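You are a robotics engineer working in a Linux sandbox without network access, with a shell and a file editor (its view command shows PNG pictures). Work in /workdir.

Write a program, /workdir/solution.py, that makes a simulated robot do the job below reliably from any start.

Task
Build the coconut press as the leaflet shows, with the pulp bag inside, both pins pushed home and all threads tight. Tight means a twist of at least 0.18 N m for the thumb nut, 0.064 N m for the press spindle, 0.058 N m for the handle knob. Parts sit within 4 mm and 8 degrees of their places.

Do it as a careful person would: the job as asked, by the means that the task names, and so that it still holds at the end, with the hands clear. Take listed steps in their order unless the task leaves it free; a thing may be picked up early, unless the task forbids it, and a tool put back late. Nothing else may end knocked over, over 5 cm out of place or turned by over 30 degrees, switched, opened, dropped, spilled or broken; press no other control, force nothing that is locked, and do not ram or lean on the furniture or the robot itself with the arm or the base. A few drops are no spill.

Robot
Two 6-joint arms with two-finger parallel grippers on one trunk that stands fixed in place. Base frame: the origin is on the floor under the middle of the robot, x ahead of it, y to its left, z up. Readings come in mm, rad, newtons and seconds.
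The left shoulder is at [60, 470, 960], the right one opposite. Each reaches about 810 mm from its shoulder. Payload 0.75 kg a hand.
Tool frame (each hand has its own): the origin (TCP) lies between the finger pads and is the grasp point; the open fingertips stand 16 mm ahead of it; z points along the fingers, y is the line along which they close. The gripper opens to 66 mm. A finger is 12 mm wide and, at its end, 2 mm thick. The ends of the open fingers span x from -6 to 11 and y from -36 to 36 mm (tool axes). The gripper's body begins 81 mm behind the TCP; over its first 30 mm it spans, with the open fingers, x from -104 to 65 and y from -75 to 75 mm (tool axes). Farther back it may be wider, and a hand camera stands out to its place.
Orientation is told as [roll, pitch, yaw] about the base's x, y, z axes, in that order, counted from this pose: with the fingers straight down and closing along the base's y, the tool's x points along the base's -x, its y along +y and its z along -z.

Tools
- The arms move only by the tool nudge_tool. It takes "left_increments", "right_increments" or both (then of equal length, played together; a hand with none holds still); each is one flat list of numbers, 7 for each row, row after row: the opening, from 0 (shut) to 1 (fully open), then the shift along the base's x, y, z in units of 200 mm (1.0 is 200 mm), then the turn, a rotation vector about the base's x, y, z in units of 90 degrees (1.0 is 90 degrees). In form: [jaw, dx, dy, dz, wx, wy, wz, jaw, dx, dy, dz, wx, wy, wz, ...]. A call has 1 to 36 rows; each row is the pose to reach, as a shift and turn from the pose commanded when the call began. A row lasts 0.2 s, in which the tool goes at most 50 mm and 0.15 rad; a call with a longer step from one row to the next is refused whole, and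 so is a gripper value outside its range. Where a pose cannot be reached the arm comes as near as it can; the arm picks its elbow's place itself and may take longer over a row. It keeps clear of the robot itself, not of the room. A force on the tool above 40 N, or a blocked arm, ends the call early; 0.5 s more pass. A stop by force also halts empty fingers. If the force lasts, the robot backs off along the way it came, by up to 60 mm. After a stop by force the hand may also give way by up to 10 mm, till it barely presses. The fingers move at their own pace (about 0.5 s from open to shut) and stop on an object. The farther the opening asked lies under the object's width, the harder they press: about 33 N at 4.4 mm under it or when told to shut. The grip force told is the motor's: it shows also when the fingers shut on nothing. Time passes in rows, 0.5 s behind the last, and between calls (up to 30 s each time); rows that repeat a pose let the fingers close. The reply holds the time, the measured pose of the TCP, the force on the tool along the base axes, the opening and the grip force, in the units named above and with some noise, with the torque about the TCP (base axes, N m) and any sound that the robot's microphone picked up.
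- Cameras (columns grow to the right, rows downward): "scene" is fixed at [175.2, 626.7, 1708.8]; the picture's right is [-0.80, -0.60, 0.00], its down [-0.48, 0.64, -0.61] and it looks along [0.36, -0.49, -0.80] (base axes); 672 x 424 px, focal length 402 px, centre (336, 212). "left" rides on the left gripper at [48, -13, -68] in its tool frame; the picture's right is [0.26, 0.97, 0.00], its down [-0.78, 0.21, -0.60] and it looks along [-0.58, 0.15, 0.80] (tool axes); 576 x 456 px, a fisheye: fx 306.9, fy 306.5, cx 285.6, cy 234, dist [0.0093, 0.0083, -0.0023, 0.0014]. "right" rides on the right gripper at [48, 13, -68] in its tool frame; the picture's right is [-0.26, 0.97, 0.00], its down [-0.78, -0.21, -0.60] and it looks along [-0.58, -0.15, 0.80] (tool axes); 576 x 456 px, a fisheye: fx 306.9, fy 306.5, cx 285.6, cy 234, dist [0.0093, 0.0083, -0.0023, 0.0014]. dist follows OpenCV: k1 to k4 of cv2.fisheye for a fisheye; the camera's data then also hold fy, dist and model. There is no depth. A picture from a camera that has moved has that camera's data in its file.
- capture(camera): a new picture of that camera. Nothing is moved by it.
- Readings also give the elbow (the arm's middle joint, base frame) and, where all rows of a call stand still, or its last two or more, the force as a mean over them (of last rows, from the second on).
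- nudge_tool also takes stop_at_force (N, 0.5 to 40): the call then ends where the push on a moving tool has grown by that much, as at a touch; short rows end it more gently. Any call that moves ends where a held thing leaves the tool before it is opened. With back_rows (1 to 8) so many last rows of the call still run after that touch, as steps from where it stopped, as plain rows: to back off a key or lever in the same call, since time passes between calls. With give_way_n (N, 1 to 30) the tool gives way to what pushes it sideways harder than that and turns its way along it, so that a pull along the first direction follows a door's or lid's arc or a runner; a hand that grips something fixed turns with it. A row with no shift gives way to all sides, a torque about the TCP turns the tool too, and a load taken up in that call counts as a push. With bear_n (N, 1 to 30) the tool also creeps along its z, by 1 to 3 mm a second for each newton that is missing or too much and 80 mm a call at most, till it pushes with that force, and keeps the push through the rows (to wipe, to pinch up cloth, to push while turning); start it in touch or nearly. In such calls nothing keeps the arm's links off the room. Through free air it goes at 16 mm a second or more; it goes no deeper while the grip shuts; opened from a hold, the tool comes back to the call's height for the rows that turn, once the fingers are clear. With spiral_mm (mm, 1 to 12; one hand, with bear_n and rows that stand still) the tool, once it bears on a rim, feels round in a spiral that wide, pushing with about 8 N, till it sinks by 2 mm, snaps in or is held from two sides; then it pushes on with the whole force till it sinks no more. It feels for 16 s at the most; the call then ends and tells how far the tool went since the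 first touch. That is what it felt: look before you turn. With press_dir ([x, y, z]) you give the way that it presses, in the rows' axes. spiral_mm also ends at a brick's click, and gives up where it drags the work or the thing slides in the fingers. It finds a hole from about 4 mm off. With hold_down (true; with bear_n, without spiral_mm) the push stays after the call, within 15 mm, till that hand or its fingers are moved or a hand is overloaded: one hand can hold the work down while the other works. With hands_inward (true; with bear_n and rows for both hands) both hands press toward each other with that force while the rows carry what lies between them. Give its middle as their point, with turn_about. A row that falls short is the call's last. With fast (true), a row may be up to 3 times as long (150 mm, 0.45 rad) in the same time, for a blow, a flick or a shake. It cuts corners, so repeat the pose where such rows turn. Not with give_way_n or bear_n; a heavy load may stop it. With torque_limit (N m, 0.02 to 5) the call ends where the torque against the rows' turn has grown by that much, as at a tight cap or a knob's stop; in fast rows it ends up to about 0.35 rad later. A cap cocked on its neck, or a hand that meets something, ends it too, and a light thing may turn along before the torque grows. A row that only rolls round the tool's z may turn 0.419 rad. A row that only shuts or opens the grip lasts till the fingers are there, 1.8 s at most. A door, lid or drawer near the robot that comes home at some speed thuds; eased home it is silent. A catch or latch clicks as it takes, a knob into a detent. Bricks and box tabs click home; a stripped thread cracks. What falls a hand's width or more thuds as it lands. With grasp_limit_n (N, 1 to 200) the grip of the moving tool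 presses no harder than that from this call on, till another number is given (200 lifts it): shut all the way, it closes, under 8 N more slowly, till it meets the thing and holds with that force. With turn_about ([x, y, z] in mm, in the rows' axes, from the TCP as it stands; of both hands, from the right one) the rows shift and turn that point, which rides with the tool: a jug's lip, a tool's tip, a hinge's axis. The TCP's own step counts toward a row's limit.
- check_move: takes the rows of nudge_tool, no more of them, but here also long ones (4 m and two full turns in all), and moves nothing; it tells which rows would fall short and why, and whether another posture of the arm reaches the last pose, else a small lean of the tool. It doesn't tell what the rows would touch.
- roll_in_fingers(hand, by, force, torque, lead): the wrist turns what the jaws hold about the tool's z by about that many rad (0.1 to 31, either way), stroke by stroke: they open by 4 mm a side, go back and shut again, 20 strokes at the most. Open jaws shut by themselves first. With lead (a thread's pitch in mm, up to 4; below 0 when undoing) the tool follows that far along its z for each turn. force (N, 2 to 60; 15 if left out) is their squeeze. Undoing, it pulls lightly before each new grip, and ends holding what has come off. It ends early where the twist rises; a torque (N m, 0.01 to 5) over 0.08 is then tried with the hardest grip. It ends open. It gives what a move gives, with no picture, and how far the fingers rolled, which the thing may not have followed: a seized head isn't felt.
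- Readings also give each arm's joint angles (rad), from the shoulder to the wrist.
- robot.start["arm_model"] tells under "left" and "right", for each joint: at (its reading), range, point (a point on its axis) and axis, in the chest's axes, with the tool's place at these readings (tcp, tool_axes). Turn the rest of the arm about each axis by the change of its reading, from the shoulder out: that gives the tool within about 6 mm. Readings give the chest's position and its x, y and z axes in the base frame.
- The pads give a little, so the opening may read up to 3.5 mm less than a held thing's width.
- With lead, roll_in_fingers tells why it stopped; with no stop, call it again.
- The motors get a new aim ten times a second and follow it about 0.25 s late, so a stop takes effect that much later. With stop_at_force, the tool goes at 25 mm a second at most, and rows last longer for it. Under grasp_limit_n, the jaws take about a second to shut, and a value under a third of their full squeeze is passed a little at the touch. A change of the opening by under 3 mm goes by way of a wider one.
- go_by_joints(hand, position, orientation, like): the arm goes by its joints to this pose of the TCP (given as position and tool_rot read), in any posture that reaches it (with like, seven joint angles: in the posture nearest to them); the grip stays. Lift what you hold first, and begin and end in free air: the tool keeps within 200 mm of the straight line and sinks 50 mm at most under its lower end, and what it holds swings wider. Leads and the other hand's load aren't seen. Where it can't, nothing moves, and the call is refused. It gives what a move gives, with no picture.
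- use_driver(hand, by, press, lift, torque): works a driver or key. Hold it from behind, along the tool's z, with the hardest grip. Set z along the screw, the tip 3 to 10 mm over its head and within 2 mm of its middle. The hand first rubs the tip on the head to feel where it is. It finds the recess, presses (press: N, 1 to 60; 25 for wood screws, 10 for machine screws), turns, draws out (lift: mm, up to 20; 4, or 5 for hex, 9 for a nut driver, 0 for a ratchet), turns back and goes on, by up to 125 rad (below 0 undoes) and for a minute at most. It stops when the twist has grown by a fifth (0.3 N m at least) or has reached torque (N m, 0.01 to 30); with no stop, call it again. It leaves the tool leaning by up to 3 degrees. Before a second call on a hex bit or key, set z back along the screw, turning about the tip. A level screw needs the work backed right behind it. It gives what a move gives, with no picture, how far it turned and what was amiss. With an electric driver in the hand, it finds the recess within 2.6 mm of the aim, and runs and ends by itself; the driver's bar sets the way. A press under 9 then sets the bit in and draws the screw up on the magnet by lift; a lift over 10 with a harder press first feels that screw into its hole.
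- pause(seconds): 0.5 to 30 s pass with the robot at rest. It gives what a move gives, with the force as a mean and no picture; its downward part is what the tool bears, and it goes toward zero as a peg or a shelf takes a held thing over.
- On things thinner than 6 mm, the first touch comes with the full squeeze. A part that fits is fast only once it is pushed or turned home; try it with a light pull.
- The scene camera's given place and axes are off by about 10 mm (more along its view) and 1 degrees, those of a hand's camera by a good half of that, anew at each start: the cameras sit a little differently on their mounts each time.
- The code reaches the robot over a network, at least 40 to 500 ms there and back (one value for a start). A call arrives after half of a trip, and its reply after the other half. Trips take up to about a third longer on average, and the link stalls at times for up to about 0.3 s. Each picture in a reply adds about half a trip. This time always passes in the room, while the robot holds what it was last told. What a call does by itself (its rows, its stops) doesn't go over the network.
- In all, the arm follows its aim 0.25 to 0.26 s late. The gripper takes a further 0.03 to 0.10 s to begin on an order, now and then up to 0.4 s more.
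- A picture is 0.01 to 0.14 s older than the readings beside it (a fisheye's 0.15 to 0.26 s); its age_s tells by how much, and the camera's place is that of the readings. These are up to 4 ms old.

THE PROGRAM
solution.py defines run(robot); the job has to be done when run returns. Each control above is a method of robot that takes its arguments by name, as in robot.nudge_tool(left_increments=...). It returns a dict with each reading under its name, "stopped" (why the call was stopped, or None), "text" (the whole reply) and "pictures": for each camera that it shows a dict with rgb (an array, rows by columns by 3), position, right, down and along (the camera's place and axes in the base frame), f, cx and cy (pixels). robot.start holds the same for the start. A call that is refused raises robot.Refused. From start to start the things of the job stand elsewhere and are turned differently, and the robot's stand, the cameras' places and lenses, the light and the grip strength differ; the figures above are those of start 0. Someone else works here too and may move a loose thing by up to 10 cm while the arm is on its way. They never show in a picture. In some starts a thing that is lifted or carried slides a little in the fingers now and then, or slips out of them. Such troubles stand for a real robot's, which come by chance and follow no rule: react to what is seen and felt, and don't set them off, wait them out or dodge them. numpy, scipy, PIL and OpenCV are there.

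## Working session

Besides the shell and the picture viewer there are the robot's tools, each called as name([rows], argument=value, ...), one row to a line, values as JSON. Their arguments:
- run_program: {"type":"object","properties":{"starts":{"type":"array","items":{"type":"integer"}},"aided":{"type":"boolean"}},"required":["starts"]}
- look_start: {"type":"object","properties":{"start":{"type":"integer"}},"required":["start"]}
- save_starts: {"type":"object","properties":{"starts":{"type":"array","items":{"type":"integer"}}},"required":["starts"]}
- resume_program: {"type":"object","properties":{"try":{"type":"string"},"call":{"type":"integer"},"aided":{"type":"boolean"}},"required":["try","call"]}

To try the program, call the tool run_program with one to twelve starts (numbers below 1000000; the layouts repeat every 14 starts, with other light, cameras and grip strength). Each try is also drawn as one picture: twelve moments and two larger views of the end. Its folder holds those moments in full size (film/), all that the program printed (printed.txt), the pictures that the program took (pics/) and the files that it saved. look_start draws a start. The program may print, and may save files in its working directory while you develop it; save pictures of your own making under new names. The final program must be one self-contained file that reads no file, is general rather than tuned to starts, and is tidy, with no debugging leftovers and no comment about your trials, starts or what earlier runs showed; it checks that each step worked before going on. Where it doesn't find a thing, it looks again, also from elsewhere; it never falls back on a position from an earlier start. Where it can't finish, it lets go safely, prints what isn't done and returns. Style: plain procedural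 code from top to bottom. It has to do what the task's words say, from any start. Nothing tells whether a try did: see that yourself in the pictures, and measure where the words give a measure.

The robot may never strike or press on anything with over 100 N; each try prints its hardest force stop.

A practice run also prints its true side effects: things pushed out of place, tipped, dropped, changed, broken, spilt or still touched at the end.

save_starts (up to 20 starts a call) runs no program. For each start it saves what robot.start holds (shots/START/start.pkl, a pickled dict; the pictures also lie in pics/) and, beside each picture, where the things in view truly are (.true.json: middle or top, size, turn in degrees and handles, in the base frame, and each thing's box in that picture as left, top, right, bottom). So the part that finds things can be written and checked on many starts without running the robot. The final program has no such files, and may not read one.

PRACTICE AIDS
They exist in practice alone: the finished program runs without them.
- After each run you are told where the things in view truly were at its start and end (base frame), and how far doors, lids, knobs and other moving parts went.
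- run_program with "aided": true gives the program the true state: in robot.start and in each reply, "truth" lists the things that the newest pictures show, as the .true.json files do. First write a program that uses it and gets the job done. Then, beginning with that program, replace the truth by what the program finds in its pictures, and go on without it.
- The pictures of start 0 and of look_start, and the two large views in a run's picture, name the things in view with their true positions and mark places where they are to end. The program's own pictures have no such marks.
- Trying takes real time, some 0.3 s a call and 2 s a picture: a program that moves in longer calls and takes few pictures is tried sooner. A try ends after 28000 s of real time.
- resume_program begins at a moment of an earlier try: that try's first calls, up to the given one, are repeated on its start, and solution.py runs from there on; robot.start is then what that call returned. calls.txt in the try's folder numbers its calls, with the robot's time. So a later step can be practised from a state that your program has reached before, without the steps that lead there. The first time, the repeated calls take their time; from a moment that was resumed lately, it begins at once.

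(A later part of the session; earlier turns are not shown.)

```bash
cd /workdir; cat src/h_fit.py src/i_build.py; cat dev/harness.py dev/L
```

```text
# ---------------------------------------------------------------- putting parts in their places

def hover(h, find_goals, depth, guides, to_turn=False):
    """Hold the part just outside its place, lined up by pictures of it and of the guides. Gives the goal."""
    name = held(h)
    turns = turn(2, DEG * np.array(HOLDS[name.split()[0]][0]))

    def tools(height):
        return (np.array(find_goals())[:, None] @ turns @ shift(height * UP) @ inv(PART[name]['T'])).reshape(-1, 4, 4)

    cost = sum(effort(h, T, ARM[h]['width'] + 6, (name,)) for T in (tools(1), tools(depth + 20), backed(tools(0), BACK_OFF)))
    if not np.isfinite(cost.min()):
        raise Failed('the %s cannot be put in as it is held' % name)
    k = widest_arc(cost)[1] if to_turn else cost.argmin()
    travel(h, tools(depth + 20)[k])
    for guide in guides:
        slacken(guide, 0.7, 0.004)
    if not check_hold(h, *guides):
        raise Failed('the place for the %s was not seen' % name)
    for height in (9, 3):
        glide(h, tools(depth + height)[k], 5)
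        slacken(name, 0.5, 0.01)
        sight(h, name, *guides)
    trim(h, PART[name]['T'][:3, 3], (tools(depth + 2)[k] @ PART[name]['T'])[:3, 3], 0.5, find_goals()[0][:3, 2])
    return tools(0)[k] @ PART[name]['T']


def offset(h, goal):
    """Where the held part is, in the frame of its goal."""
    return at(inv(goal), pose(held(h))[:3, 3])


def wiggle(h, goal, radius, push):
    """Rub the part round in a spiral while leaning on it."""
    share = np.linspace(0, 1, 26)
    size = radius * np.minimum(1.5 * share + 0.15, np.minimum(1, 6 * (1 - share)))
    path = np.c_[size * np.cos(19 * share), size * np.sin(19 * share), np.full(26, -push)] - offset(h, goal) * (1, 1, 0)
    send(h, small_steps(h, pose(held(h))[:3, 3], path @ goal[:3, :3].T))


def slide_in(h, goal, push=4., slack=1.2, stride=7.):
    """Lower the held part along its axis till it is home, and wiggle it where it sticks."""
    stuck = 0
    while True:
        before = offset(h, goal)[2]
        aim = max(before - stride, -push)
        glide(h, goal @ shift(aim * UP) @ inv(PART[held(h)]['T']), 2.5, 0)
        after = offset(h, goal)[2]
        note('  slide', offset(h, goal), aim)  #DEV
        if after < slack and aim < -push / 2:
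            return
        if before - after < 0.35 * (before - aim):
            stuck += 1
            if stuck > 4:
                raise Failed('the %s does not go in' % held(h))
            wiggle(h, goal, 0.6 + 0.8 * stuck, push + stuck)
            note('  wiggled', offset(h, goal))  #DEV


def widest_arc(costs):
    """Among costs round a circle, the best run for a clockwise stroke: its worth, first index and number of steps."""
    worth = np.array([np.cumsum(1 - np.roll(costs[::-1], first + 1)[:21] / 4) for first in range(len(costs))])
    first, steps = np.unravel_index(worth.argmax(), worth.shape)
    return worth.max(), first, steps


def swing(h, centre, grasp, start, end, drop=0., press=0.):
    """Carry the tool round the upright axis through centre, from one angle to another."""
    shares = np.linspace(0, 1, int(abs(end - start) / 0.135) + 3)[1:]
    poses = shift(centre - np.outer(drop * shares + press, UP)) @ turn(2, start + (end - start) * shares) @ grasp
    if not send(h, inverse(h, poses)[0]):
        raise Failed('the %s arm was stopped while turning' % h)


def best_stroke(name, heights):
    """The hand, grasp and angles that turn the standing part farthest at each of the heights."""
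    poses, widths, own = grasps(name)
    options, part = [], PART[name]
    for h in HANDS:
        costs = []
        for height in heights:
            PART[name] = dict(part, T=shift((*part['T'][:2, 3], height)))
            costs.append(effort(h, (PART[name]['T'] @ poses).reshape(-1, 4, 4), gape(widths[0]), (name,)).reshape(poses.shape[:2]))
        for k, cost in enumerate(np.max(costs, axis=0).T):
            worth, first, steps = widest_arc(cost)
            options.append((worth - own[k], h, poses[0, k], widths[k], ROUND[first] * DEG, (ROUND[first] - ROUND[steps]) * DEG))
    PART[name] = part
    return max(options, key=lambda option: option[0])[1:]


def start_thread(h, goal):
    """Lean the held part on its thread and give it a first stroke."""
    name = held(h)
    grasp = inv(PART[name]['T'])
    start = np.arctan2(goal[1, 0], goal[0, 0])
    centre = np.r_[goal[:2, 3], pose(name)[2, 3]]
    free = np.isfinite(effort(h, shift(centre) @ turn(2, start - ROUND * DEG) @ grasp, ARM[h]['width'] + 8, (name,)))
    swing(h, centre, grasp, start, start - ROUND[max(np.argmin(free) - 1, 0)] * DEG, 1, 4)
    note('started', offset(h, goal), np.argmin(free))  #DEV


# ---------------------------------------------------------------- the steps of the leaflet

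def seats(name):
    """The poses at which a part is in its place; threaded parts are only set on their threads there."""
    kind, base = name.split()[0], levelled(pose('base'), pose('base')[2, 3])
    column = 'column ' + name[-1]
    socket = base @ shift((*SOCKETS[int((name[-1] == '1') == RIG['swapped'])], 0))
    if kind == 'bar':
        tops = [at(pose(n), (0, 0, 175)) for n in ('column 1', 'column 2')]
        return [shift((*np.mean(tops, axis=0)[:2], base[2, 3] + 159.3)) @ turn(2, np.arctan2(*np.subtract(*tops)[1::-1]))]
    if kind == 'handle':
        return [shift(at(pose('spindle'), (0, 0, 73.5)) - 12 * UP) @ turn(2, yaw_of(pose('spindle')) + a) for a in (0, np.pi / 2)]
    return [{'column': lambda: socket @ shift(20.3 * UP),
             'pin': lambda: socket @ shift((0, 22, 45.8)) @ turn(0, np.pi / 2),
             'cup': lambda: base @ shift((*CUP_RING, 10)),
             'sieve': lambda: shift(at(pose('cup'), 22.1 * UP)),
             'pan': lambda: base @ shift((*MIDDLE, 63)),
             'dish': lambda: base @ shift((*MIDDLE, 64.8)),
             'barrel': lambda: base @ shift((*MIDDLE, 68.6)),
             'bag': lambda: shift((*at(pose('barrel'), 50 * UP)[:2], base[2, 3] + 68.6)),
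             'disc': lambda: shift((*at(pose('barrel'), 60 * UP)[:2], base[2, 3] + 109)),
             'washer': lambda: shift(at(pose(column), 175 * UP) - 18 * UP),
             'nut': lambda: shift(at(pose(column), 177 * UP)),
             'spindle': lambda: shift(at(pose('bar'), 16 * UP)),
             'knob': lambda: shift(at(pose('spindle'), 83 * UP))}[kind]()]


# For each kind: how far it slides into its place, and the parts by which it is guided there.
FITS = {'column': (39, ['base']), 'pin': (37, ['base']), 'cup': (3, ['base']), 'sieve': (10, ['cup']), 'pan': (8, ['base']),
        'dish': (17, ['base']), 'barrel': (23, ['base']), 'bag': (70, ['barrel']), 'disc': (30, ['barrel']),
        'bar': (40, ['column 1', 'column 2']), 'washer': (22, ['column #']), 'nut': (2, ['column #']),
        'spindle': (2, ['bar']), 'handle': (24, ['spindle']), 'knob': (2, ['spindle'])}
ORDER = ['column 1', 'column 2', 'pin 1', 'pin 2', 'cup', 'sieve', 'pan', 'dish', 'barrel', 'bag', 'disc', 'bar',
         'washer 1', 'washer 2', 'nut 1', 'nut 2', 'spindle', 'handle', 'knob']


def set_down(h, spot):
    name = held(h)
    goal = hover(h, lambda: [spot], 0, [])
    slide_in(h, goal, 2, 3)
    let_go(h, ARM[h]['width'] + 1)


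def fetch(name):
    """Get the part into a hand that can put it in its place, by way of the other hand if need be. Gives the hand."""
    kind, goals = name.split()[0], seats(name)
    lift = goals[0][:3, 2] * (FITS[kind][0] + 20)
    cost, h, grasp, width = best_grasp(name, pose(name), goals, lift)
    if cost > 7 and kind in ('column', 'pin', 'bar', 'handle'):
        plan = plan_hand_over(name, goals, lift)
        if plan[0] + 1 < cost:
            hand_over(name, *plan[1:])
            return OTHER[plan[1]]
    elif cost > 7:
        for spot in free_spots(name):
            first, second = best_grasp(name, pose(name), [spot], 20 * UP), best_grasp(name, spot, goals, lift)
            if max(first[0], second[0]) + 2 < cost:
                pick(first[1], name, *first[2:])
                set_down(first[1], spot)
                cost, h, grasp, width = best_grasp(name, pose(name), goals, lift)
                break
    if not np.isfinite(cost):
        raise Failed('no hand can take the %s to its place' % name)
    pick(h, name, grasp, width)
    return h


def install(name):
    kind = name.split()[0]
    depth, guides = FITS[kind]
    h = PART[name]['holder'] or fetch(name)
    goal = hover(h, lambda: seats(name), depth, [guide.replace('#', name[-1]) for guide in guides])
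    slide_in(h, goal, 4, 2.5)
    let_go(h, ARM[h]['width'] + 1)
    slacken(name, 2, 0.02)
    seen = sight(h, name)[0]
    note('PLACED', name, seen, at(inv(seats(name)[0]), pose(name)[:3, 3]), norm(np.cross(pose(name)[:3, 2], goal[:3, 2])) / DEG)  #DEV
    PART[name]['built'] = True

"""dev wrapper: logs calls, streams replies to calls.pkl, saves checkpoints"""
import os,sys
os.environ['OMP_NUM_THREADS']=os.environ['OPENBLAS_NUM_THREADS']='1'
import glob,types,pickle,time,numpy as np,cv2,traceback
np.set_printoptions(precision=1,suppress=True,linewidth=220)
def source(): return ''.join(open(f).read() for f in sorted(glob.glob('/workdir/src/[a-y]_*.py')))
def load(path=None):
    m=types.ModuleType('sol');sys.modules['sol']=m
    if path: open(path,'w').write(source());exec(compile(source(),os.path.abspath(path),'exec'),m.__dict__)
    else:
        for f in sorted(glob.glob('/workdir/src/[a-y]_*.py')): exec(compile(open(f).read(),f,'exec'),m.__dict__)
    return m
def fmt(a): return ' '.join('%.2f'%x if isinstance(x,(float,np.floating)) else str(x) for x in a)
class Tap:
    def __init__(s,robot,S,n=0):
        s.robot=robot;s.start=robot.start;s.Refused=robot.Refused;s.f=open('calls.pkl','wb');s.n=n;open('n0','w').write(str(n));s.log=open('log.txt','w');s.t=robot.start.get('t',0);s.S=S;s.truth=robot.start.get('truth')
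        s.put('start',{},robot.start);S.note=s.note
    def note(s,*a,seen=None):
        if seen:
            if not seen[3]: return
            with open('seen.pkl','ab') as f: pickle.dump((s.n,seen[1],seen[3],seen[2],seen[0]['camera'],np.float32(s.S.expected_edges(*seen[:3])[0])),f)
        print('%d %.0f'%(s.n,s.t),fmt(a),file=s.log,flush=True)
    def put(s,name,kw,r):
        r=dict(r);r['pictures']={c:{**p,'rgb':cv2.imencode('.png',p['rgb'])[1]} for c,p in (r.get('pictures') or {}).items()}
        pickle.dump((name,kw,r),s.f);s.f.flush()
    def __getattr__(s,name):
        def call(**kw):
            r=getattr(s.robot,name)(**kw);s.n+=1;s.t=r.get('t',s.t);s.truth=r.get('truth',s.truth);s.put(name,kw,r)
            for l in r.get('text','').split('\n'):
                if 'sound' in l or 'hear' in l: s.note('SOUND',l)
            return r
        return call
    def checkpoint(s,tag):
        S=s.S;os.makedirs('ck',exist_ok=True);s.note('CHECKPOINT',tag,'cpu',time.process_time())
        pickle.dump(({k:v for k,v in S.RIG.items() if k!='robot'},S.ARM,S.PART,S.FILTER),open(f'ck/{s.n}.pkl','wb'))
def restore(S,path,robot):
    for d,v in zip((S.RIG,S.ARM,S.PART,S.FILTER),pickle.load(open(path,'rb'))): d.clear();d.update(v)
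    S.RIG['robot']=robot
def rundir(run): return glob.glob(f'/workdir/runs/{run}')[0]
def calls(run,decode=True):
    with open(rundir(run)+'/calls.pkl','rb') as f:
        while True:
            try: name,kw,r=pickle.load(f)
            except Exception: return
            if decode:
                for p in r['pictures'].values(): p['rgb']=cv2.imdecode(p['rgb'],1)
            yield name,kw,r
class Replay:
    """feeds recorded replies back; moves are matched loosely, captures in order"""
    class Refused(Exception): pass
    class End(BaseException): pass
    def __init__(s,run,S,n=0):
        s.L=list(calls(run,False));s.n=n;s.start=s.get(n);S.note=lambda *a,**k:print(s.n,fmt(a))
    def get(s,n):
        r=dict(s.L[n][2]);r['pictures']={c:{**p,'rgb':cv2.imdecode(p['rgb'],1)} for c,p in r['pictures'].items()};s.truth=r.get('truth');return r
    def __getattr__(s,name):
        def call(**kw):
            s.n+=1
            if s.n>=len(s.L) or s.L[s.n][0]!=name: raise s.End(f'diverged at {s.n}: {name}')
            return s.get(s.n)
        return call
def packed(pics): return [{**{k:v for k,v in p.items() if k not in('grain','clear')},'rgb':cv2.imencode('.png',p['rgb'])[1]} for p in pics]
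def unpacked(S,pics):
    for p in pics: p['rgb']=cv2.imdecode(p['rgb'],1);S.attend(p)
    return pics

def begin(robot,run=None,n=0):
    S=load('sol.py');tap=Tap(robot,S,n)
    if run: restore(S,rundir(run)+f'/ck/{n}.pkl',tap);S.take_reply(robot.start) if 'left_width' in robot.start else 0
    else: S.start_up(tap)
    return S,tap
def stream(path):
    with open(path,'rb') as f:
        while True:
            try: yield pickle.load(f)
            except Exception: return
def short(e): return '%s: %s @ %s'%(type(e).__name__,e,' '.join('%s:%d'%(f.name,f.lineno) for f in traceback.extract_tb(e.__traceback__)[1:]))
def guarded(f):
    def run(robot):
        try: f(robot)
        except Exception as e: print(short(e))
    return run
#!/bin/bash
# L run from to [pattern]
awk -v a=$2 -v b=${3:-99999} '$1>=a && $1<=b' /workdir/runs/$1*/log.txt | grep -v "saw fingers\|saw rack\|saw board" | grep -E "${4:-.}" | sed 's/\[ */[/g; s/  */ /g; s/ \]/]/g' | cut -d' ' -f1,3- | cut -c1-200
```

```bash
cd /workdir; cat src/c_see.py; sed -n 1,129p src/b_shapes.py
```

```text
# ---------------------------------------------------------------- what is known, and how pictures improve it

def put(name, T, spread, holder=None):
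    """Note a part's pose (in the tool's frame if a hand holds it) and how unsure it is."""
    if name not in PART:
        count = len(FILTER['x'])
        FILTER.update(x=np.pad(FILTER['x'], (0, 6)), cov=np.pad(FILTER['cov'], (0, 6)))
        PART[name] = dict(slot=np.arange(count, count + 6), built=False)
    part = PART[name]
    part.update(T=T, holder=holder, lost=False, doubt=False)
    FILTER['cov'][part['slot']] = FILTER['cov'][:, part['slot']] = 0
    loosen(name, spread)


def loosen(name, spread, pivot=None):
    part = PART[name]
    root = np.diag(spread) if pivot is None else lever(part['T'][:3, 3] - pivot) * spread
    FILTER['cov'][np.ix_(part['slot'], part['slot'])] += root @ root.T


def pose(name):
    part = PART[name]
    return tool(part['holder']) @ part['T'] if part['holder'] else part['T']


def shape_of(name):
    return SHAPES[name.split()[0]]


def camera_mount(h, error):
    along = np.array([-0.5765, -0.153 * SIDE[h], 0.8027])
    right = np.array([-0.256 * SIDE[h], 0.9666, 0])
    T = shift((47.7, 12.6 * SIDE[h], -68.1))
    T[:3, :3] = Rotation.from_matrix(np.c_[right, np.cross(along, right), along]).as_matrix()
    return twisted(T, error)


def pixels(pic, points):
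    """Where points of the room lie in a fisheye picture."""
    X = (points - pic['camera'][:3, 3]) @ pic['camera'][:3, :3]
    r = np.hypot(X[..., 0], X[..., 1]) + 1e-9
    angle = np.arctan2(r, X[..., 2])
    scale = angle * np.polyval([*pic['dist'][::-1], 1], angle * angle) / r
    return X[..., :2] * scale[..., None] * (pic['f'], pic['fy']) + (pic['cx'], pic['cy'])


def place_camera(pic):
    h = pic['hand']
    pic['tool'] = forward(h, pic['read'] + joint_error(h))
    pic['camera'] = pic['tool'] @ camera_mount(h, FILTER['x'][ARM[h]['slot'][:6]])


def attend(pic):
    """Turn to a picture: the joints' play is forgotten as far as the arm has moved since the last one."""
    arm = ARM[pic['hand']]
    slot = arm['slot'][12:]
    keep = 0.85 * np.exp(-norm(pic['read'] - arm['seen_from']) / 0.5)
    FILTER['x'][slot] *= keep
    FILTER['cov'][slot] *= keep
    FILTER['cov'][:, slot] *= keep
    FILTER['cov'][slot, slot] += (1 - keep ** 2) * JOINT_PLAY ** 2
    arm['seen_from'] = pic['read']
    place_camera(pic)
    clear = np.zeros(pic['rgb'].shape[:2], np.uint8)
    cv2.circle(clear, (int(pic['cx']), int(pic['cy'])), 315, 1, -1)
    clear[:4] = clear[-4:] = clear[:, :4] = clear[:, -4:] = 0
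    sections = [(16, -2, 8, 0, 2), (-10, -11, 13.2, 2, 13.3), (-36, -21, 19, 5, 24), (-42, -24, 25, 6, 27),
                (-50, -26, 27, 7, 29), (-58, -22, 22, 7, 29), (-70, -18, 18, 7, 29)]
    for s in (-1, 1):
        for pair in zip(sections, sections[1:]):
            corners = [(x, s * (pic['width'] / 2 + y), z) for z, *size in pair for x in size[:2]
                       for y in np.linspace(*size[2:], 4)]
            hull = cv2.convexHull(pixels(pic, apply(pic['tool'], np.array(corners))).round().astype(np.int32))
            cv2.fillConvexPoly(clear, hull, 0)
    pic['clear'] = cv2.erode(clear, np.ones((7, 7), np.uint8)) > 0


def balanced(rgb, gain):
    """The picture without its colour cast; what is overexposed stays white."""
    return np.minimum(cv2.transform(rgb, np.diag(gain)), np.uint8(255 * min(gain.min(), 1)))


def snap(h):
    """A new picture from a hand's camera."""
    pic = dict(RIG['robot'].capture(camera=h)['pictures'][h])
    T = shift(pic['position'])
    T[:3, :3] = Rotation.from_matrix(np.c_[pic['right'], pic['down'], pic['along']]).as_matrix()
    pic.update(hand=h, width=ARM[h]['width'], read=inverse(h, T @ inv(camera_mount(h, np.zeros(6))))[0],
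               rgb=balanced(cv2.GaussianBlur(np.asarray(pic['rgb'], np.uint8), (0, 0), 0.6), ARM[h]['gain']))
    ARM[h]['read'] = pic['read']
    attend(pic)
    return pic


def shade(points, eye, solids):
    """Which points the solids hide from the eye."""
    ray = eye - points
    ray = np.where(np.abs(ray) < 1e-9, 1e-9, ray)
    hidden = np.zeros(len(points), bool)

    def slab(axis, low, high):
        return np.sort([(low - points[:, axis]) / ray[:, axis], (high - points[:, axis]) / ray[:, axis]], axis=0)

    def cylinder(centre, radius):
        start = points[:, :2] - centre
        a, b = (ray[:, :2] ** 2).sum(1), (start * ray[:, :2]).sum(1)
        root = np.sqrt(np.maximum(b * b - a * ((start ** 2).sum(1) - radius ** 2), 0))
        return np.array([-b - root, root - b]) / a

    skin = 0.25
    for is_round, x, y, a, b, z0, z1 in solids:
        spans = [cylinder((x, y), b - skin)] if is_round else [slab(0, x - a + skin, x + a - skin),
                                                               slab(1, y - b + skin, y + b - skin)]
        spans = np.array(spans + [slab(2, z0 + skin, z1 - skin)])
        enter, leave = spans[:, 0].max(0, initial=0), spans[:, 1].min(0, initial=1)
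        hit = leave > enter
        if is_round and a:
            bore = cylinder((x, y), a + skin)
            hit &= (enter < bore[0]) | (leave > bore[1])
        hidden |= hit
    return hidden


def in_sight(pic, name, T, local):
    """For points of a part: their places in the room and in the picture, and whether they can be seen."""
    eye, points = pic['camera'][:3, 3], apply(T, local)
    uv = pixels(pic, points)
    if name == 'fingers':
        return points, uv, np.all((uv > 8) & (uv < np.array(pic['clear'].shape[::-1]) - 8), axis=1)
    seen = sample(pic['clear'], uv)
    others = [(other, pose(other)) for other, part in PART.items() if other != name and not part['lost']]
    for other, U in [(name, T)] + others:
        if not seen.any():
            break
        sight, off = T[:3, 3] - eye, U[:3, 3] - eye
        apart = norm(off - sight * np.clip(off @ sight / (sight @ sight), 0, 1))
        if apart < shape_of(other)['radius'] + shape_of(name)['radius']:
            start = points[seen] if other == name else points[seen] + (eye - points[seen]) * 0.015
            seen[seen] = ~shade(apply(inv(U), start), at(inv(U), eye), shape_of(other)['solids'])
    return points, uv, seen


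def sample(image, uv):
    return image[np.clip(uv[..., 1] + 0.5, 0, image.shape[0] - 1).astype(np.int32),
                 np.clip(uv[..., 0] + 0.5, 0, image.shape[1] - 1).astype(np.int32)]


def expected_edges(pic, name, T):
    """Visible edge samples: pixel, normal, pixel shift per twist of the part, and distance from the camera."""
    edges = finger_edges(pic['width']) if name == 'fingers' else shape_of(name)['edges']
    along, radius = edges[:, 3:6], edges[:, 6:]
    toward = at(inv(T), pic['camera'][:3, 3]) - edges[:, :3]
    toward -= along * (toward * along).sum(1, keepdims=True)
    far = norm(toward, axis=1, keepdims=True) + 1e-9
    sine = np.minimum(np.abs(radius) / far, 1)
    local = edges[:, :3] + (np.abs(radius) * sine * toward + radius * np.sqrt(1 - sine ** 2) * np.cross(along, toward)) / far
    points, uv, seen = in_sight(pic, name, T, local)
    points, uv = points[seen], uv[seen]
    slope = np.stack([pixels(pic, points + 0.01 * axis) - uv for axis in np.eye(3)], -1) / 0.01
    tangent = np.einsum('nij,nj->ni', slope, along[seen] @ T[:3, :3].T)
    normal = tangent[:, ::-1] * (-1, 1) / (norm(tangent, axis=1, keepdims=True) + 1e-12)
    slope = np.concatenate([slope, np.cross((points - T[:3, 3])[:, None], slope)], -1)
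    return uv, normal, slope, norm(points - pic['camera'][:3, 3], axis=1)


def grain(pic):
    """Edge direction at every pixel, as cosine and sine of twice its angle, scaled by how clear the edge is."""
    if 'grain' not in pic:
        image = cv2.GaussianBlur(np.log(pic['rgb'].astype(np.float32) + 25), (0, 0), 0.6)
        image = cv2.transform(image, 2 * np.eye(3) - 0.4)
        gx, gy = cv2.Sobel(image, -1, 1, 0, scale=1 / 8), cv2.Sobel(image, -1, 0, 1, scale=1 / 8)
        xx, xy, yy = [cv2.transform(a * b, np.ones((1, 3))) for a, b in ((gx, gx), (gx, gy), (gy, gy))]
        size = np.sqrt(xx + yy)
        field = cv2.merge([xx - yy, 2 * xy]) / (size * (size + 0.05) + 1e-9)[..., None]
        pic['grain'] = (127 * cv2.GaussianBlur(field, (0, 0), 1.2)).astype(np.int8)
    return pic['grain']


def best_twist(pics, views, cov):
    """The twist, among all that are likely, that lays the edge samples best on the pictures' edges."""
    stride = sum(len(view[0]) for view in views) // 200 + 1
    views = [[column[::stride] for column in view] for view in views]
    root = np.linalg.cholesky(cov + 1e-12 * np.eye(6))
    across = np.vstack([np.einsum('na,nak->nk', normal, slope) for _, normal, slope, _ in views]) @ root
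    _, size, axes = np.linalg.svd(across / np.sqrt(len(across)), full_matrices=False)
    step = 1.5
    while np.prod(2 * (2.8 * size // step) + 1) > 40000:
        step *= 1.1
    ticks = [np.arange(-n, n + 1) * step / (s + 1e-9) for s, n in zip(size, 2.8 * size // step)]
    grid = np.stack(np.meshgrid(*ticks), -1).reshape(-1, 6)
    grid = grid[(grid ** 2).sum(1) < 13]
    twists = (grid @ axes @ root.T).astype(np.float32)
    score = 0
    for pic, (uv, normal, slope, _) in zip(pics, views):
        moved = (twists @ slope.reshape(-1, 6).T.astype(np.float32)).reshape(len(twists), -1, 2) + np.float32(uv)
        wanted = np.c_[normal[:, 0] ** 2 - normal[:, 1] ** 2, 2 * normal.prod(1)].astype(np.float32)
        score = score + sample(grain(pic), moved).reshape(len(twists), -1) @ wanted.ravel()
    return twists[np.argmax(score * (1 - 0.01 * (grid ** 2).sum(1)))].astype(float)


def edge_offsets(pic, uv, normal, window):
    """How far along each normal the nearest clear edge lies, and how clear it is (0 to 1)."""
    steps = np.arange(-int(2.5 * window) - 1, int(2.5 * window) + 1.1, 0.5)
    colour = 0
    for aside in (-1.5, 0, 1.5):
        grid = np.float32((uv + aside * normal[:, ::-1] * (-1, 1))[:, None] + steps[:, None] * normal[:, None])
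        colour = colour + cv2.remap(pic['rgb'], grid, None, cv2.INTER_CUBIC, borderMode=cv2.BORDER_REPLICATE) / 3
    change = norm(colour[:, 2:] - colour[:, :-2], axis=2) / (colour.mean((1, 2))[:, None] + 25)
    before, here, after = change[:, :-2], change[:, 1:-1], change[:, 2:]
    peak = (here >= before) & (here > after) & (here > 0.02)
    offset = steps[2:-2] + 0.25 * peak * (before - after) / np.minimum(before - 2 * here + after, -1e-9)
    clarity = peak * here / (here + 0.06)
    best = np.arange(len(uv)), np.argmax(clarity * np.exp(-0.3 * (offset / window) ** 2), axis=1)
    return offset[best], clarity[best]


def fit(pics, name, T, cov):
    """Fit a part's edges to pictures. Gives its pose, the information on it, and the share of edges that matched."""
    def look_at(U):
        pairs = [(pic, expected_edges(pic, name, U)) for pic in pics]
        return [pair for pair in pairs if len(pair[1][0]) >= 10]

    pairs = look_at(T)
    if not pairs:
        return T, None, 0.
    twist, prior = best_twist(*zip(*pairs), cov), inv(cov + 1e-12 * np.eye(6))
    for window in (3, 1.8, 1.2, 1):
        pairs = look_at(twisted(T, twist))
        if not pairs:
            return T, None, 0.
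        columns = [(np.einsum('na,nak->nk', normal, slope), *edge_offsets(pic, uv, normal, window), far)
                   for pic, (uv, normal, slope, far) in pairs]
        rows, offset, clarity, far = [np.concatenate(column) for column in zip(*columns)]
        noise = np.hypot(0.6 * window, 50 / far)
        step = np.zeros(6)
        for _ in range(4):
            weight = 0.15 * clarity / (noise ** 2 + (offset - rows @ step) ** 2)
            information = rows.T @ (rows * weight[:, None])
            step = np.linalg.solve(information + prior, rows.T @ (weight * offset) - prior @ twist)
        twist = twist + step
    match = np.mean(np.minimum(2 * clarity, 1) * (np.abs(offset - rows @ step) < 1.4 * noise))
    return twisted(T, twist), information, match


def observe(pic, name, least=0.45, hint=None):
    """Correct the part's pose and the arms' errors by the newest picture. Tells whether the part was seen."""
    h, cov = pic['hand'], FILTER['cov']
    holder = h if name == 'fingers' else PART[name]['holder']
    q = {h: pic['read'] + joint_error(h), OTHER[h]: joints(OTHER[h])}
    carrier = forward(holder, q[holder]) if holder else np.eye(4)
    T = carrier if name == 'fingers' else carrier @ PART[name]['T']
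    J = np.zeros((6, len(cov)))
    J[:, ARM[h]['slot'][:6]] = -lever(T[:3, 3] - pic['camera'][:3, 3]) @ np.kron(np.eye(2), pic['tool'][:3, :3])
    J[:, ARM[h]['slot'][6:]] = -np.tile(jacobian(h, q[h], T[:3, 3]), 2)
    if holder:
        J[:, ARM[holder]['slot'][6:]] += np.tile(jacobian(holder, q[holder], T[:3, 3]), 2)
    if name != 'fingers':
        J[:, PART[name]['slot']] = np.kron(np.eye(2), carrier[:3, :3])
    expected = J @ cov @ J.T + np.diag(np.repeat([0.1, 0.0005], 3) ** 2)
    found, information, match = fit([pic], name, T if hint is None else pic['camera'] @ hint, expected)
    twist = twist_between(T, found)
    surprise = twist @ np.linalg.solve(expected, twist)
    note('  saw', name, match, 'chi %.0f' % surprise, twist[:3], twist[3:] / DEG, seen=(pic, name, found, match))  #DEV
    if match < least or surprise > 50:
        return False
    gain = cov @ J.T @ inv(expected)
    change = gain @ twist
    cov -= gain @ (expected - inv(inv(expected) + information)) @ gain.T
    FILTER['cov'] = (cov + cov.T) / 2
    FILTER['x'][:36] += change[:36]
    for part in PART.values():
        part['T'] = twisted(part['T'], change[part['slot']])
    place_camera(pic)
    return True


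# ---------------------------------------------------------------- shapes of the parts
# An edge sample is a row of point, direction and radius (not zero for the outline of a cylinder).
# A solid is a row of roundness, centre x and y, two sizes (half sides, or inner and outer radius), bottom and top.

def ring(r, z, centre=(0, 0), n=40, arc=(0, 360)):
    a = DEG * (arc[0] + (arc[1] - arc[0]) * (np.arange(n) + 0.5) / n)
    return np.c_[centre[0] + r * np.cos(a), centre[1] + r * np.sin(a), z + 0 * a, -np.sin(a), np.cos(a), 0 * a, 0 * a]


def line(a, b, n=8, r=0.):
    along = np.subtract(b, a) / norm(np.subtract(b, a))
    return np.c_[np.linspace(a, b, n + 2)[1:-1], np.tile(along, (n, 1)), np.full(n, r)]


def flanks(r, z0, z1, n=6):
    return np.r_[line((0, 0, z0), (0, 0, z1), n, r), line((0, 0, z0), (0, 0, z1), n, -r)]


def oblong(hx, hy, z, centre=(0, 0), n=(5, 5)):
    corner = [(centre[0] + a * hx, centre[1] + b * hy, z) for a, b in ((-1, -1), (1, -1), (1, 1), (-1, 1))]
    return np.vstack([line(corner[i], corner[(i + 1) % 4], n[i % 2]) for i in range(4)])


def uprights(hx, hy, z0, z1, centre=(0, 0), n=6):
    corners = [(centre[0] + a * hx, centre[1] + b * hy) for a in (-1, 1) for b in (-1, 1)]
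    return np.vstack([line((*c, z0), (*c, z1), n) for c in corners])


def cross_hole(r, x, y, z):
    return ring(r, y, (x, z), 14)[:, [0, 2, 1, 3, 5, 4, 6]]


def tube(inner, outer, z0, z1, centre=(0, 0)):
    return 1, *centre, inner, outer, z0, z1


def box(hx, hy, z0, z1, centre=(0, 0)):
    return 0, *centre, hx, hy, z0, z1


def shape(edges, solids, colour=None, paint=(), level=0., turns=0):
    """paint: points of the given colour. level: height of the clearest edges. turns: half turns that look unlike."""
    solids = np.array(solids, float).reshape(-1, 7)
    paint = np.vstack(paint)[:, :3] if colour else None
    edges = np.vstack(edges)
    return dict(edges=edges, solids=solids, colour=colour, paint=paint, level=level, turns=turns,
                radius=norm(edges[:, :3], axis=1).max() + 5)


SOCKETS = ((-95, 33), (95, 33))
MIDDLE, CUP_RING, RACK = (0, 33), (0, -63), (70, -30)
SHAPES = {
    'board': shape([oblong(160, 140, 10, n=(36, 36))], [box(160, 140, 0, 10)],
                   'wood', [oblong(150, 130, 10), oblong(120, 100, 10)], 10, 1),
    'rack': shape([oblong(160, 140, 10, n=(36, 36)), oblong(18, 95, 32.4, RACK, (4, 14))],
                  [box(160, 140, 0, 10), box(18, 95, 0, 32.4, RACK)]
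                  + [box(18, 4, 0, 18, (135, y)) for y in (70, -70)] + [box(15, 4, 0, 18, (5, y)) for y in (-30, -100)]
                  + [box(10, 8, 0, 29, (-92, y)) for y in (0, -56)],
                  'wood', [oblong(150, 130, 10), oblong(120, 100, 10)], 10, 2),
    'leaflet': shape([line((0, -210, 0), (0, 210, 0), 40), line((0, -210, 0), (0, -210, 200), 20),
                      line((0, 210, 0), (0, 210, 200), 20)], [box(10, 210, 0, 300, (10, 0))],
                     'white', [line((0, -210, 5), (0, 210, 5), 40)], 0, 2),
    'unknown': shape([oblong(90, 100, 190)], [box(90, 100, 0, 190)]),
    'base': shape([oblong(110.2, 97.2, z, n=(16, 16)) + (0, 0, 0, 0, 0, 0, r) for z in (1.5, 8.5) for r in (-1.5, 1.5)]
                  + [ring(r, z, MIDDLE, 36, (-72, 252)) for r, z in ((62, 68.4), (60.4, 68.4), (60.4, 63))]
                  + [ring(r, z, MIDDLE, 24) for r, z in ((61.8, 53.2), (39.7, 20.9), (49.9, 10))]
                  + [ring(r, 12, CUP_RING, 20) for r in (27.8, 26.2)]
                  + [e for c in SOCKETS for e in (
                      oblong(14.9, 14.9, 59.4, c, (7, 7)), oblong(14.9, 14.9, 10, c), oblong(7.5, 7.5, 59.4, c),
                      uprights(14.9, 14.9, 10, 59, c), cross_hole(3.5, c[0], 18.1, 45.8))],
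                  [box(111.6, 98.6, 1.5, 8.5), box(110.2, 97.2, 0, 10), tube(0, 61.8, 53.2, 63, MIDDLE),
                   tube(60.4, 62, 62, 68.4, MIDDLE), tube(0, 39.7, 0, 58, MIDDLE)] + [box(14.9, 14.9, 0, 59.4, c) for c in SOCKETS],
                  'green', [oblong(100, 88, 10), ring(40, 63, MIDDLE, 8)], 10, 2),
    'column': shape([uprights(7, 7, 3, 139, n=16), oblong(7, 7, 139), oblong(7, 7, 2.5), flanks(3.8, 139, 177, 14),
                     ring(3.2, 179, n=14), ring(3.8, 157, n=10), cross_hole(3.2, 0, -7, 25.4), cross_hole(3.2, 0, 7, 25.4)],
                    [box(7, 7, 2.5, 139), tube(0, 3.7, 139, 178)], 'steel', [oblong(5.5, 5.5, 139)], 139, 1),
    'pin': shape([flanks(7.9, 39, 59, 8), flanks(2.8, 8, 36, 12), flanks(2.3, 3, 5, 2), ring(6.8, 61, n=24), ring(6.2, 37, n=24),
                  ring(0.8, 0, n=6)], [tube(0, 7.8, 38.5, 59.5), tube(0, 6.2, 37, 61), tube(0, 2.7, 8, 40)],
                 'red', [ring(8, 45, n=10), ring(8, 55, n=10)], 12, 2),
    'cup': shape([ring(27.2, 32), ring(25.4, 32), ring(23.7, 2, n=20), ring(24.6, 0, n=20)],
                 [tube(25.4, 27.2, 28, 32), tube(24.4, 25.6, 6, 28), tube(0, 24, 0, 2)], 'steel',
                 [ring(26.3, 32, n=12), ring(12, 2, n=8)], 32),
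    'sieve': shape([ring(28, 25), ring(24.8, 25), ring(28, 9.9), flanks(28, 10, 25, 4)],
                   [tube(24.8, 28, 9.9, 25), tube(0, 18, 0, 9)], 'red', [ring(26.5, 25, n=16)], 25),
    'pan': shape([ring(r, z, n=n, arc=(-78, 258)) for r, z, n in ((58.3, 18, 56), (56.9, 18, 56), (56.9, 1.8, 28), (58.3, 0.5, 28))]
                 + [line((x, -58, 13.2), (x, -86, 13.2), 12) for x in (-11.5, 11.5)] + [line((-9, -86, 2), (9, -86, 2))],
                 [tube(56.9, 58.3, 0.5, 18), tube(0, 57, 0.5, 1.8), box(11.5, 14, 0, 2, (0, -72))]
                 + [box(0.7, 14, 0, 13.2, (x, -72)) for x in (-10.8, 10.8)],
                 'steel', [ring(40, 2, n=12), line((0, -58, 3), (0, -86, 3), 6)], 18, 2),
    'dish': shape([ring(52.3, 26, n=56), ring(51.2, 26, n=56), ring(51.2, 3.8), ring(52.3, 0)],
                  [tube(51.2, 52.3, 0, 26), tube(0, 52, 0, 3.8)], 'brass', [ring(51.2, 20, n=20), ring(52.3, 20, n=20)], 26),
    'barrel': shape([ring(47.3, 70, n=56), ring(45.6, 70, n=56), ring(45.6, 0, n=28), ring(47.3, 0, n=28),
                     flanks(47.3, 0, 70)], [tube(45.6, 47.3, 0, 70)], 'steel', [ring(46.5, 70, n=24)], 70),
    'bag': shape([ring(39.5, 33), flanks(40, 5, 32), ring(38, 1), ring(8.5, 54, n=16), ring(7.6, 44.3, n=16), flanks(7.8, 41, 48, 4)],
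                 [tube(0, 39.5, 3, 33), tube(0, 33, 0, 38), tube(0, 7.6, 0, 54)],
                 'white', [ring(30, 39, n=12), ring(18, 40, n=8)], 32),
    'disc': shape([ring(42.1, 7.2), ring(42.1, 0, n=24), ring(15.3, 40, n=28), ring(16, 7.2, n=16), flanks(16, 7, 39)],
                  [tube(0, 42.1, 0, 7.2), tube(0, 15.9, 0, 39.3)], 'steel', [ring(34, 7.2, n=12), ring(8, 40, n=6)], 7),
    'bar': shape([oblong(111, 15, 18, n=(26, 6)), oblong(111, 15, 0, n=(16, 4)), uprights(111, 15, 0, 18, n=3),
                  ring(4.2, 18, (-95, 0), 14), ring(4.2, 18, (95, 0), 14), ring(7, 18, n=20)],
                 [box(111, 15, 0, 18)], 'green', [oblong(104, 10, 18, n=(10, 1))], 18, 1),
    'washer': shape([ring(10.8, 6, n=28), ring(4, 6, n=14), ring(10.8, 0, n=20)], [tube(0, 10.8, 0, 6)],
                    'steel', [ring(7.5, 6, n=10)], 6),
    'nut': shape([ring(13.7, 14, n=32), ring(3.9, 14, n=12), ring(13.7, 0, n=28), flanks(13.7, 0, 14, 3)],
                 [tube(0, 13.7, 0, 14)], 'brass', [ring(9, 14, n=10)], 14),
    'spindle': shape([flanks(6.9, 3, 46, 12), ring(13.2, 46.3, n=32), ring(13.2, 61.5, n=32), flanks(13.2, 46, 61.5),
                      uprights(4.8, 4.8, 61.5, 73.5, n=5), oblong(4.8, 4.8, 73.5, n=(4, 4)), oblong(4.8, 4.8, 61.6, n=(4, 4)),
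                      flanks(2.5, 74, 84, 5), ring(2, 85, n=6)],
                     [tube(0, 6.8, 0, 47), tube(0, 13.2, 46.3, 61.5), box(4.8, 4.8, 61, 73.5), tube(0, 2.4, 73, 85)],
                     'steel', [ring(10, 61.5, n=10)], 62, 0.5),
    'handle': shape([e for z in (0.3, 11.7) for s in (-1, 1) for e in (
        line((15, 7.1 * s, z), (60, 7.1 * s, z)), line((-15, 7.1 * s, z), (-60, 7.1 * s, z)),
        line((59.8 * s, -7, z), (59.8 * s, 7, z), 4))] + [oblong(13.8, 11.7, 12), oblong(13.8, 11.7, 0), oblong(5.4, 5.4, 12, n=(4, 4))],
                    [box(59.8, 7.1, 0.3, 11.7), box(13.8, 11.7, 0, 12)], 'black',
                    [line((15, 0, 12), (60, 0, 12)), line((-15, 0, 12), (-60, 0, 12))], 12, 1),
    'knob': shape([ring(11.3, 19, n=32), ring(11.3, 1, n=28), flanks(12, 2, 18)], [tube(0, 12, 2.5, 17.5), tube(0, 10, 0, 19)],
                  'red', [ring(8, 20, n=10), ring(3, 20, n=4)], 18),
}


def finger_edges(width):
    sides = []
    for s in (-1, 1):
        y = s * (width / 2 + np.array([1.9, 13.23, 0, 5.53]))
        sides += [line((7.97, y[0], 16), (13.19, y[1], -10), 14), line((-1.81, y[2], 16), (-22, y[3], -40), 20),
                  line((7, y[2], 16), (-0.8, y[2], 16), 6)]
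    return np.vstack(sides)
```

```bash
cd /workdir; cat src/d_find.py src/f_survey.py
```

```text
# ---------------------------------------------------------------- finding things

CELL = 2.
MAP = np.stack(np.meshgrid(np.arange(200, 900, CELL), np.arange(-680, 640, CELL), indexing='ij'), -1)


def likeness(rgb, colour):
    """How well pixels fit a colour, from 0 to 1."""
    light = np.log(rgb.astype(np.float32) + 8)
    red, blue, bright = light[..., 0] - light[..., 1], light[..., 2] - light[..., 1], rgb.max(-1) / 255
    limits = {'wood': lambda: (red - 0.02, 0.4 - red, -0.16 - blue, bright - 0.3),
              'green': lambda: (-0.25 - red, -0.03 - blue),
              'red': lambda: (red - 0.4, red + blue - 0.15),
              'brass': lambda: (red + 0.1, 0.6 - red, np.maximum(-0.1 - blue - 2.4 * red, -0.68 - blue), -0.2 - blue),
              'steel': lambda: (red + 0.07, 0.14 - red, blue + 0.2, bright - 0.25),
              'white': lambda: (red + 0.07, 0.1 - red, blue + 0.15, bright - 0.65),
              'black': lambda: (red + 0.15, 0.2 - red, blue + 0.2, 0.36 - bright)}[colour]()
    return np.clip(0.5 + np.min(limits, axis=0) / 0.08, 0, 1)


def ground(xy):
    """Height of the table, or of the board that lies there."""
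    height = np.full(xy.shape[:-1], TABLE)
    for name in {'rack', 'board'} & set(PART):
        local = (xy - pose(name)[:2, 3]) @ pose(name)[:2, :2]
        height[np.all(np.abs(local) < (160, 140), axis=-1)] += 10
    return height


def plan_view(pics, height, layer):
    """The mean, over the pictures, of a layer of each, laid out on the map at the given heights."""
    points = np.dstack([MAP, np.broadcast_to(height, MAP.shape[:2])])
    total, count = np.zeros(MAP.shape[:2] + (3,), np.float32), np.zeros(MAP.shape[:2], np.float32)
    for pic in pics:
        eye = pic['camera'][:3, 3]
        span = 1.1 * (eye[2] - np.mean(height))
        near = tuple(slice(*np.searchsorted(ticks, (c - span, c + span))) for ticks, c in zip((MAP[:, 0, 0], MAP[0, :, 1]), eye))
        if min(points[near].shape[:2]) > 2:
            uv = np.float32(pixels(pic, points[near]))
            weight = sample(pic['clear'], uv) * np.maximum(1 - (norm(MAP[near] - eye[:2], axis=-1) / span) ** 2, 0)
            total[near] += weight[..., None] * layer(cv2.remap(pic['rgb'], uv, None, cv2.INTER_LINEAR))
            count[near] += weight
    return total / (count[..., None] + 0.15)


def edges_and_colour(rgb, colour):
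    image = cv2.transform(np.log(rgb.astype(np.float32) + 25), 2 * np.eye(3) - 0.4)
    gx, gy = cv2.Sobel(image, -1, 0, 1, scale=1 / 8), cv2.Sobel(image, -1, 1, 0, scale=1 / 8)
    xx, xy, yy = [cv2.transform(a * b, np.ones((1, 3))) for a, b in ((gx, gx), (gx, gy), (gy, gy))]
    size = xx + yy + 0.008
    return cv2.merge([(xx - yy) / size, 2 * xy / size, np.float32(likeness(rgb, colour))])


def surround(name, T, margin):
    """Points that lie round the part's outline as seen from above."""
    edges = shape_of(name)['edges']
    ways = ring(1, 0, n=36)[:, :3]
    points = apply(T, edges[:, :3])
    corners = points[(points @ ways.T).argmax(0)] + margin * ways
    length = np.r_[0, np.cumsum(norm((np.roll(corners, -1, 0) - corners)[:, :2], axis=1))]
    return np.transpose([np.interp(np.arange(32) * length[-1] / 32, length, np.r_[c, c[0]]) for c in corners.T])


def guesses(pics, name, rest, count, allowed=True):
    """The poses at which the plan view looks most like the part as it rests."""
    form = shape_of(name)
    floor = cv2.blur(ground(MAP), (9, 9))
    level = form['level'] if np.allclose(rest, np.eye(4)) else 1.3 * rest[2, 3]
    view = plan_view(pics, floor + level, lambda rgb: edges_and_colour(rgb, form['colour']))
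    view = cv2.split(cv2.GaussianBlur(view, (0, 0), 0.8))
    half = int(form['radius'] / CELL) + 4
    x, y, wide, high = cv2.boundingRect(np.uint8(allowed & (cv2.blur(view[2], (3, 3)) > 0.25)))
    near = np.s_[max(y - half, 0):y + high + half, max(x - half, 0):x + wide + half]
    view, floor, allowed = [layer[near] for layer in view], floor[near], np.broadcast_to(allowed, floor.shape)[near]
    best, best_yaw = np.zeros(floor.shape), np.zeros(floor.shape)
    for yaw in np.arange(0, max(180 * form['turns'], 1) if rest[2, 2] > 0.99 else 360, 3 if half > 50 else 8) * DEG:
        T = turn(2, yaw) @ rest
        along = form['edges'][:, 3:6] @ T[:3, :3].T
        points = apply(T, form['edges'][:, :3]) + form['edges'][:, 6:] * np.cross(along, UP)
        use = (np.abs(points[:, 2] - level) < 7) & (np.abs(along[:, 2]) < 0.9)
        along, paint, outside = along[use], apply(T, form['paint']), surround(name, T, 7)
        scores = []
        for layer, where, values in zip(view + view[2:], (points[use], points[use], paint, outside),
                                        (along[:, 1] ** 2 - along[:, 0] ** 2, -2 * along[:, 0] * along[:, 1], 1, 1)):
            kernel = np.zeros((2 * half + 1,) * 2, np.float32)
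            np.add.at(kernel, tuple(np.round(where[:, :2] / CELL + half).astype(int).T), values / len(where))
            scores.append(cv2.filter2D(layer, -1, kernel, borderType=cv2.BORDER_CONSTANT))
        score = allowed * (scores[0] + scores[1] + 0.08) * (np.maximum(scores[2] - 0.8 * scores[3], 0) + 0.08)
        best_yaw[score > best] = yaw
        best = np.maximum(best, score)
    out = []
    for _ in range(count):
        i, j = np.unravel_index(best.argmax(), best.shape)
        out.append(shift((*MAP[near][i, j], floor[i, j])) @ turn(2, best_yaw[i, j]) @ rest)
        cv2.circle(best, (int(j), int(i)), max(half // 4, 5), 0, -1)
    return out


def colour_fit(pics, name, T):
    """How well the pictures show the part's colour on it, and not round it."""
    form, means = shape_of(name), []
    for local in (form['paint'], apply(inv(T), surround(name, T, 4))):
        values = [likeness(sample(pic['rgb'], uv[seen]), form['colour'])
                  for pic in pics for _, uv, seen in [in_sight(pic, name, T, local)]]
        means.append(np.concatenate(values).sum() / (sum(map(len, values)) + 1))
    return means[0] - 0.5 * means[1]


def judge(pics, name, T):
    """Fit a guess to the best of the pictures. Gives a score from 0 to 1 and the pose."""
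    def worth(pic):
        uv, _, _, far = expected_edges(pic, name, T)
        return np.sum(1 / far)

    pics = sorted(pics, key=worth)[-4:]
    lean = min(5 / shape_of(name)['radius'] + 0.02, 0.2)
    axes = np.kron(np.eye(2), T[:3, :3])
    cov = axes @ np.diag([2.5, 2.5, 3, 0.14 if name in ('bar', 'handle') else lean, lean, 0.05]) ** 2 @ axes.T
    results = []
    for scale in (1, 0.6):
        T, _, match = fit(pics, name, T, cov * scale)
        points = apply(T, shape_of(name)['edges'][:, :3])
        sunk = np.max(ground(points[:, :2]) - points[:, 2])
        results.append((match * (0.4 + 0.6 * colour_fit(pics, name, T)) - 0.02 * max(sunk - 11, -sunk - 25, 0), T))
    return max(results, key=lambda result: result[0])


def is_taken(name, points):
    """Which points lie in or right over another part that lies about."""
    taken = np.zeros(points.shape[:-1], bool)
    for other, part in PART.items():
        if other not in (name, 'rack', 'board') and not part['lost'] and not part['holder']:
            solids = shape_of(other)['solids'].copy()
            solids[solids[:, 0] == 1, 3] = 0
            taken |= distance(apply(inv(part['T']), points), solids + (0, 0, 0, 0, 0, -10, 10)) < 1
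    return taken


def search(pics, name, rests, count=5, near=None):
    """The best score and pose of a part, among the ways it may rest."""
    floor = np.dstack([MAP, ground(MAP) + 6])
    allowed = ~is_taken(name, floor) & (MAP[..., 0] > pose('rack')[0, 3] - 210)
    if 'leaflet' in PART:
        local = apply(inv(pose('leaflet')), floor)
        allowed &= (local[..., 0] < -8) | (np.abs(local[..., 1]) > 215 + local[..., 0])
    if near is not None:
        allowed &= norm(MAP - near[:2], axis=-1) < 130
    poses = [T for rest in rests for T in guesses(pics, name, rest, count, allowed)]
    if name.startswith('column'):
        poses += [pose('rack') @ shift((RACK[0], RACK[1] + y, 10)) @ turn(2, yaw) for y in (0, -70) for yaw in (0, np.pi / 2)]
    results = [judge(pics, name, T) for T in poses]
    middle = shape_of(name)['paint'].mean(0)
    results = [(score * ~is_taken(name, at(T, middle)[None])[0], T) for score, T in results]
    note('search', name, [(round(float(s), 2), *np.int32(T[:3, 3]).tolist()) for s, T in results])  #DEV
    return max(results, key=lambda result: result[0])


# ---------------------------------------------------------------- getting to know the table

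SURVEY = [(330, -250, 1040, 0, 0, 0), (290, -70, 1010, 10, -10, 0), (420, -100, 1000, 70, 8, -25),
          (550, -120, 1010, 35, 22, -10), (550, -280, 1010, 0, 5, 0), (540, -450, 1010, 0, 0, -15),
          (400, -460, 1010, 90, -15, -90), (270, -470, 980, 0, -12, 0), (390, -420, 1000, 90, 22, 0),
          (580, -340, 1010, 0, 18, 160), (500, -110, 1010, 40, 25, 150), (350, -190, 960, 90, 0, 0)]
BY_SIZE = ['leaflet', 'pan', 'dish', 'barrel', 'bar', 'disc', 'bag', 'sieve', 'cup', 'handle', 'column 1', 'column 2',
           'pin 1', 'pin 2', 'nut 1', 'nut 2', 'knob', 'spindle', 'washer 1', 'washer 2']
LOOSE = np.array([2, 2, 2, 0.06, 0.06, 0.06])
FLAT = np.array([1, 1, 0.01, 2e-5, 2e-5, 0.006])


def survey(hands=HANDS):
    """Pictures of the whole table; the list above is for the right hand, and is mirrored for the left."""
    pics = []
    for h in hands:
        park(OTHER[h])
        for x, y, z, heading, tilt, roll in SURVEY:
            T = tool_pose((x, SIDE[h] * y, z), SIDE[h] * heading * DEG, tilt * DEG, SIDE[h] * roll * DEG)
            if clearance(h, inverse(h, T[None])[0])[0] > 20:
                travel(h, T)
                pics.append(snap(h))
    return pics


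def balance_colours(pics):
    """Take each camera's colour cast from the wood of the boards."""
    grid = np.stack(np.meshgrid(np.arange(-150, 151, 10), np.arange(-130, 131, 10), 10), -1).reshape(-1, 3)
    points = np.vstack([apply(pose(name), grid) for name in ('rack', 'board')])
    for h in HANDS:
        own = [(pic, pixels(pic, points)) for pic in pics if pic['hand'] == h]
        light = np.log(np.vstack([sample(pic['rgb'], uv)[sample(pic['clear'], uv)] for pic, uv in own]) + 8.)
        cast = np.median(light - light[:, 1:2], axis=0) - (0.21, 0, -0.33)
        ARM[h]['gain'] = np.exp(-1.07 * cast)
        for pic, _ in own:
            pic['rgb'] = balanced(pic['rgb'], ARM[h]['gain'])


def circle_base(pics):
    """Pictures of the base from several sides, with each hand."""
    middle, views = guesses(pics, 'base', np.eye(4), 1)[0][:3, 3] + 30 * UP, []
    put('unknown', shift((560, -380, TABLE)), np.zeros(6))
    for h in HANDS[::-1]:
        own = []
        for far in (215, 200, 200, 190, 190):
            own.append(look_at(middle, far, (h,), own))
            observe(own[-1], 'fingers')
        views += own
    PART['unknown']['lost'] = True
    return views


def find_base(views):
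    """Find the base in each picture by itself; how the findings differ tells the arms' errors."""
    cov, findings = np.diag([6, 6, 7, 0.03, 0.03, 0.04]) ** 2, []
    for pic in views:
        attend(pic)
        fits = [fit([pic], 'base', T @ turn(2, yaw), cov) for T in guesses([pic], 'base', np.eye(4), 2) for yaw in (0, np.pi)]
        T, _, match = fit([pic], 'base', max(fits, key=lambda result: result[2])[0], cov / 4)
        findings.append((match, pic, inv(pic['camera']) @ T))
    findings.sort(key=lambda finding: -finding[0])
    note('base', np.array([f[0] for f in findings]) * 10)  #DEV
    match, pic, seen = findings[0]
    if match < 0.55:
        raise Failed('the base was not found')
    put('base', levelled(pic['camera'] @ seen, TABLE), 12 * FLAT)
    for match, pic, seen in findings:
        attend(pic)
        observe(pic, 'base', 0.58, seen if match > 0.62 else None)


def yaw_of(T):
    return np.arctan2(T[1, 0], T[0, 0])


def levelled(T, height):
    return shift((*T[:2, 3], height)) @ turn(2, yaw_of(T))


def review(pics, names, least=0.55):
    for pic in pics:
        attend(pic)
        for name in names:
            observe(pic, name, least)
    for pic in pics:
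        attend(pic)


def find_boards(pics):
    review(pics, [])
    wood = plan_view(pics, TABLE + 10, lambda rgb: likeness(rgb, 'wood')[..., None])[..., 0]
    outline = np.pad(np.pad(np.zeros((152, 132)), 4, constant_values=1), 4, constant_values=-1)
    for name, side in (('rack', -1), ('board', 1)):
        score = cv2.filter2D(wood * (side * MAP[..., 1] > 0), -1, outline, borderType=cv2.BORDER_CONSTANT)
        put(name, shift((*MAP.reshape(-1, 2)[score.argmax()] - CELL / 2, TABLE)), 5 * FLAT)
    review(pics, ['rack', 'board'], 0.62)
    FILTER['cov'] *= 4
    review(pics, ['fingers', 'base', 'rack', 'board'])


def calibrate():
    """Learn both arms' errors from the fingers, the base and the two boards. Gives the pictures taken."""
    for h in HANDS:
        park(h)
        for opening in (25, 45, FULL_OPEN):
            set_jaw(h, opening)
            observe(snap(h), 'fingers')
    pics = survey()
    views = circle_base(pics)
    find_base(views)
    pics = views + sorted(pics, key=lambda pic: norm(pic['camera'][:2, 3] - pose('base')[:2, 3]))
    find_boards(pics)
    balance_colours(pics)
    return pics


def rests_of(name):
    kind = name.split()[0]
    return {'leaflet': [turn(1, 30 * DEG)], 'pin': [shift((50, 0, 15)) @ turn(1, -90 * DEG)]}.get(kind, [np.eye(4)])


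def take_stock(pics, names):
    """Find the named parts in pictures of the table."""
    for name in names:
        if name in PART:
            PART[name]['lost'] = True
    for name in names:
        score, T = search(pics, name, rests_of(name))
        put(name, T, LOOSE)
        PART[name].update(lost=score < 0.36, score=score)
```

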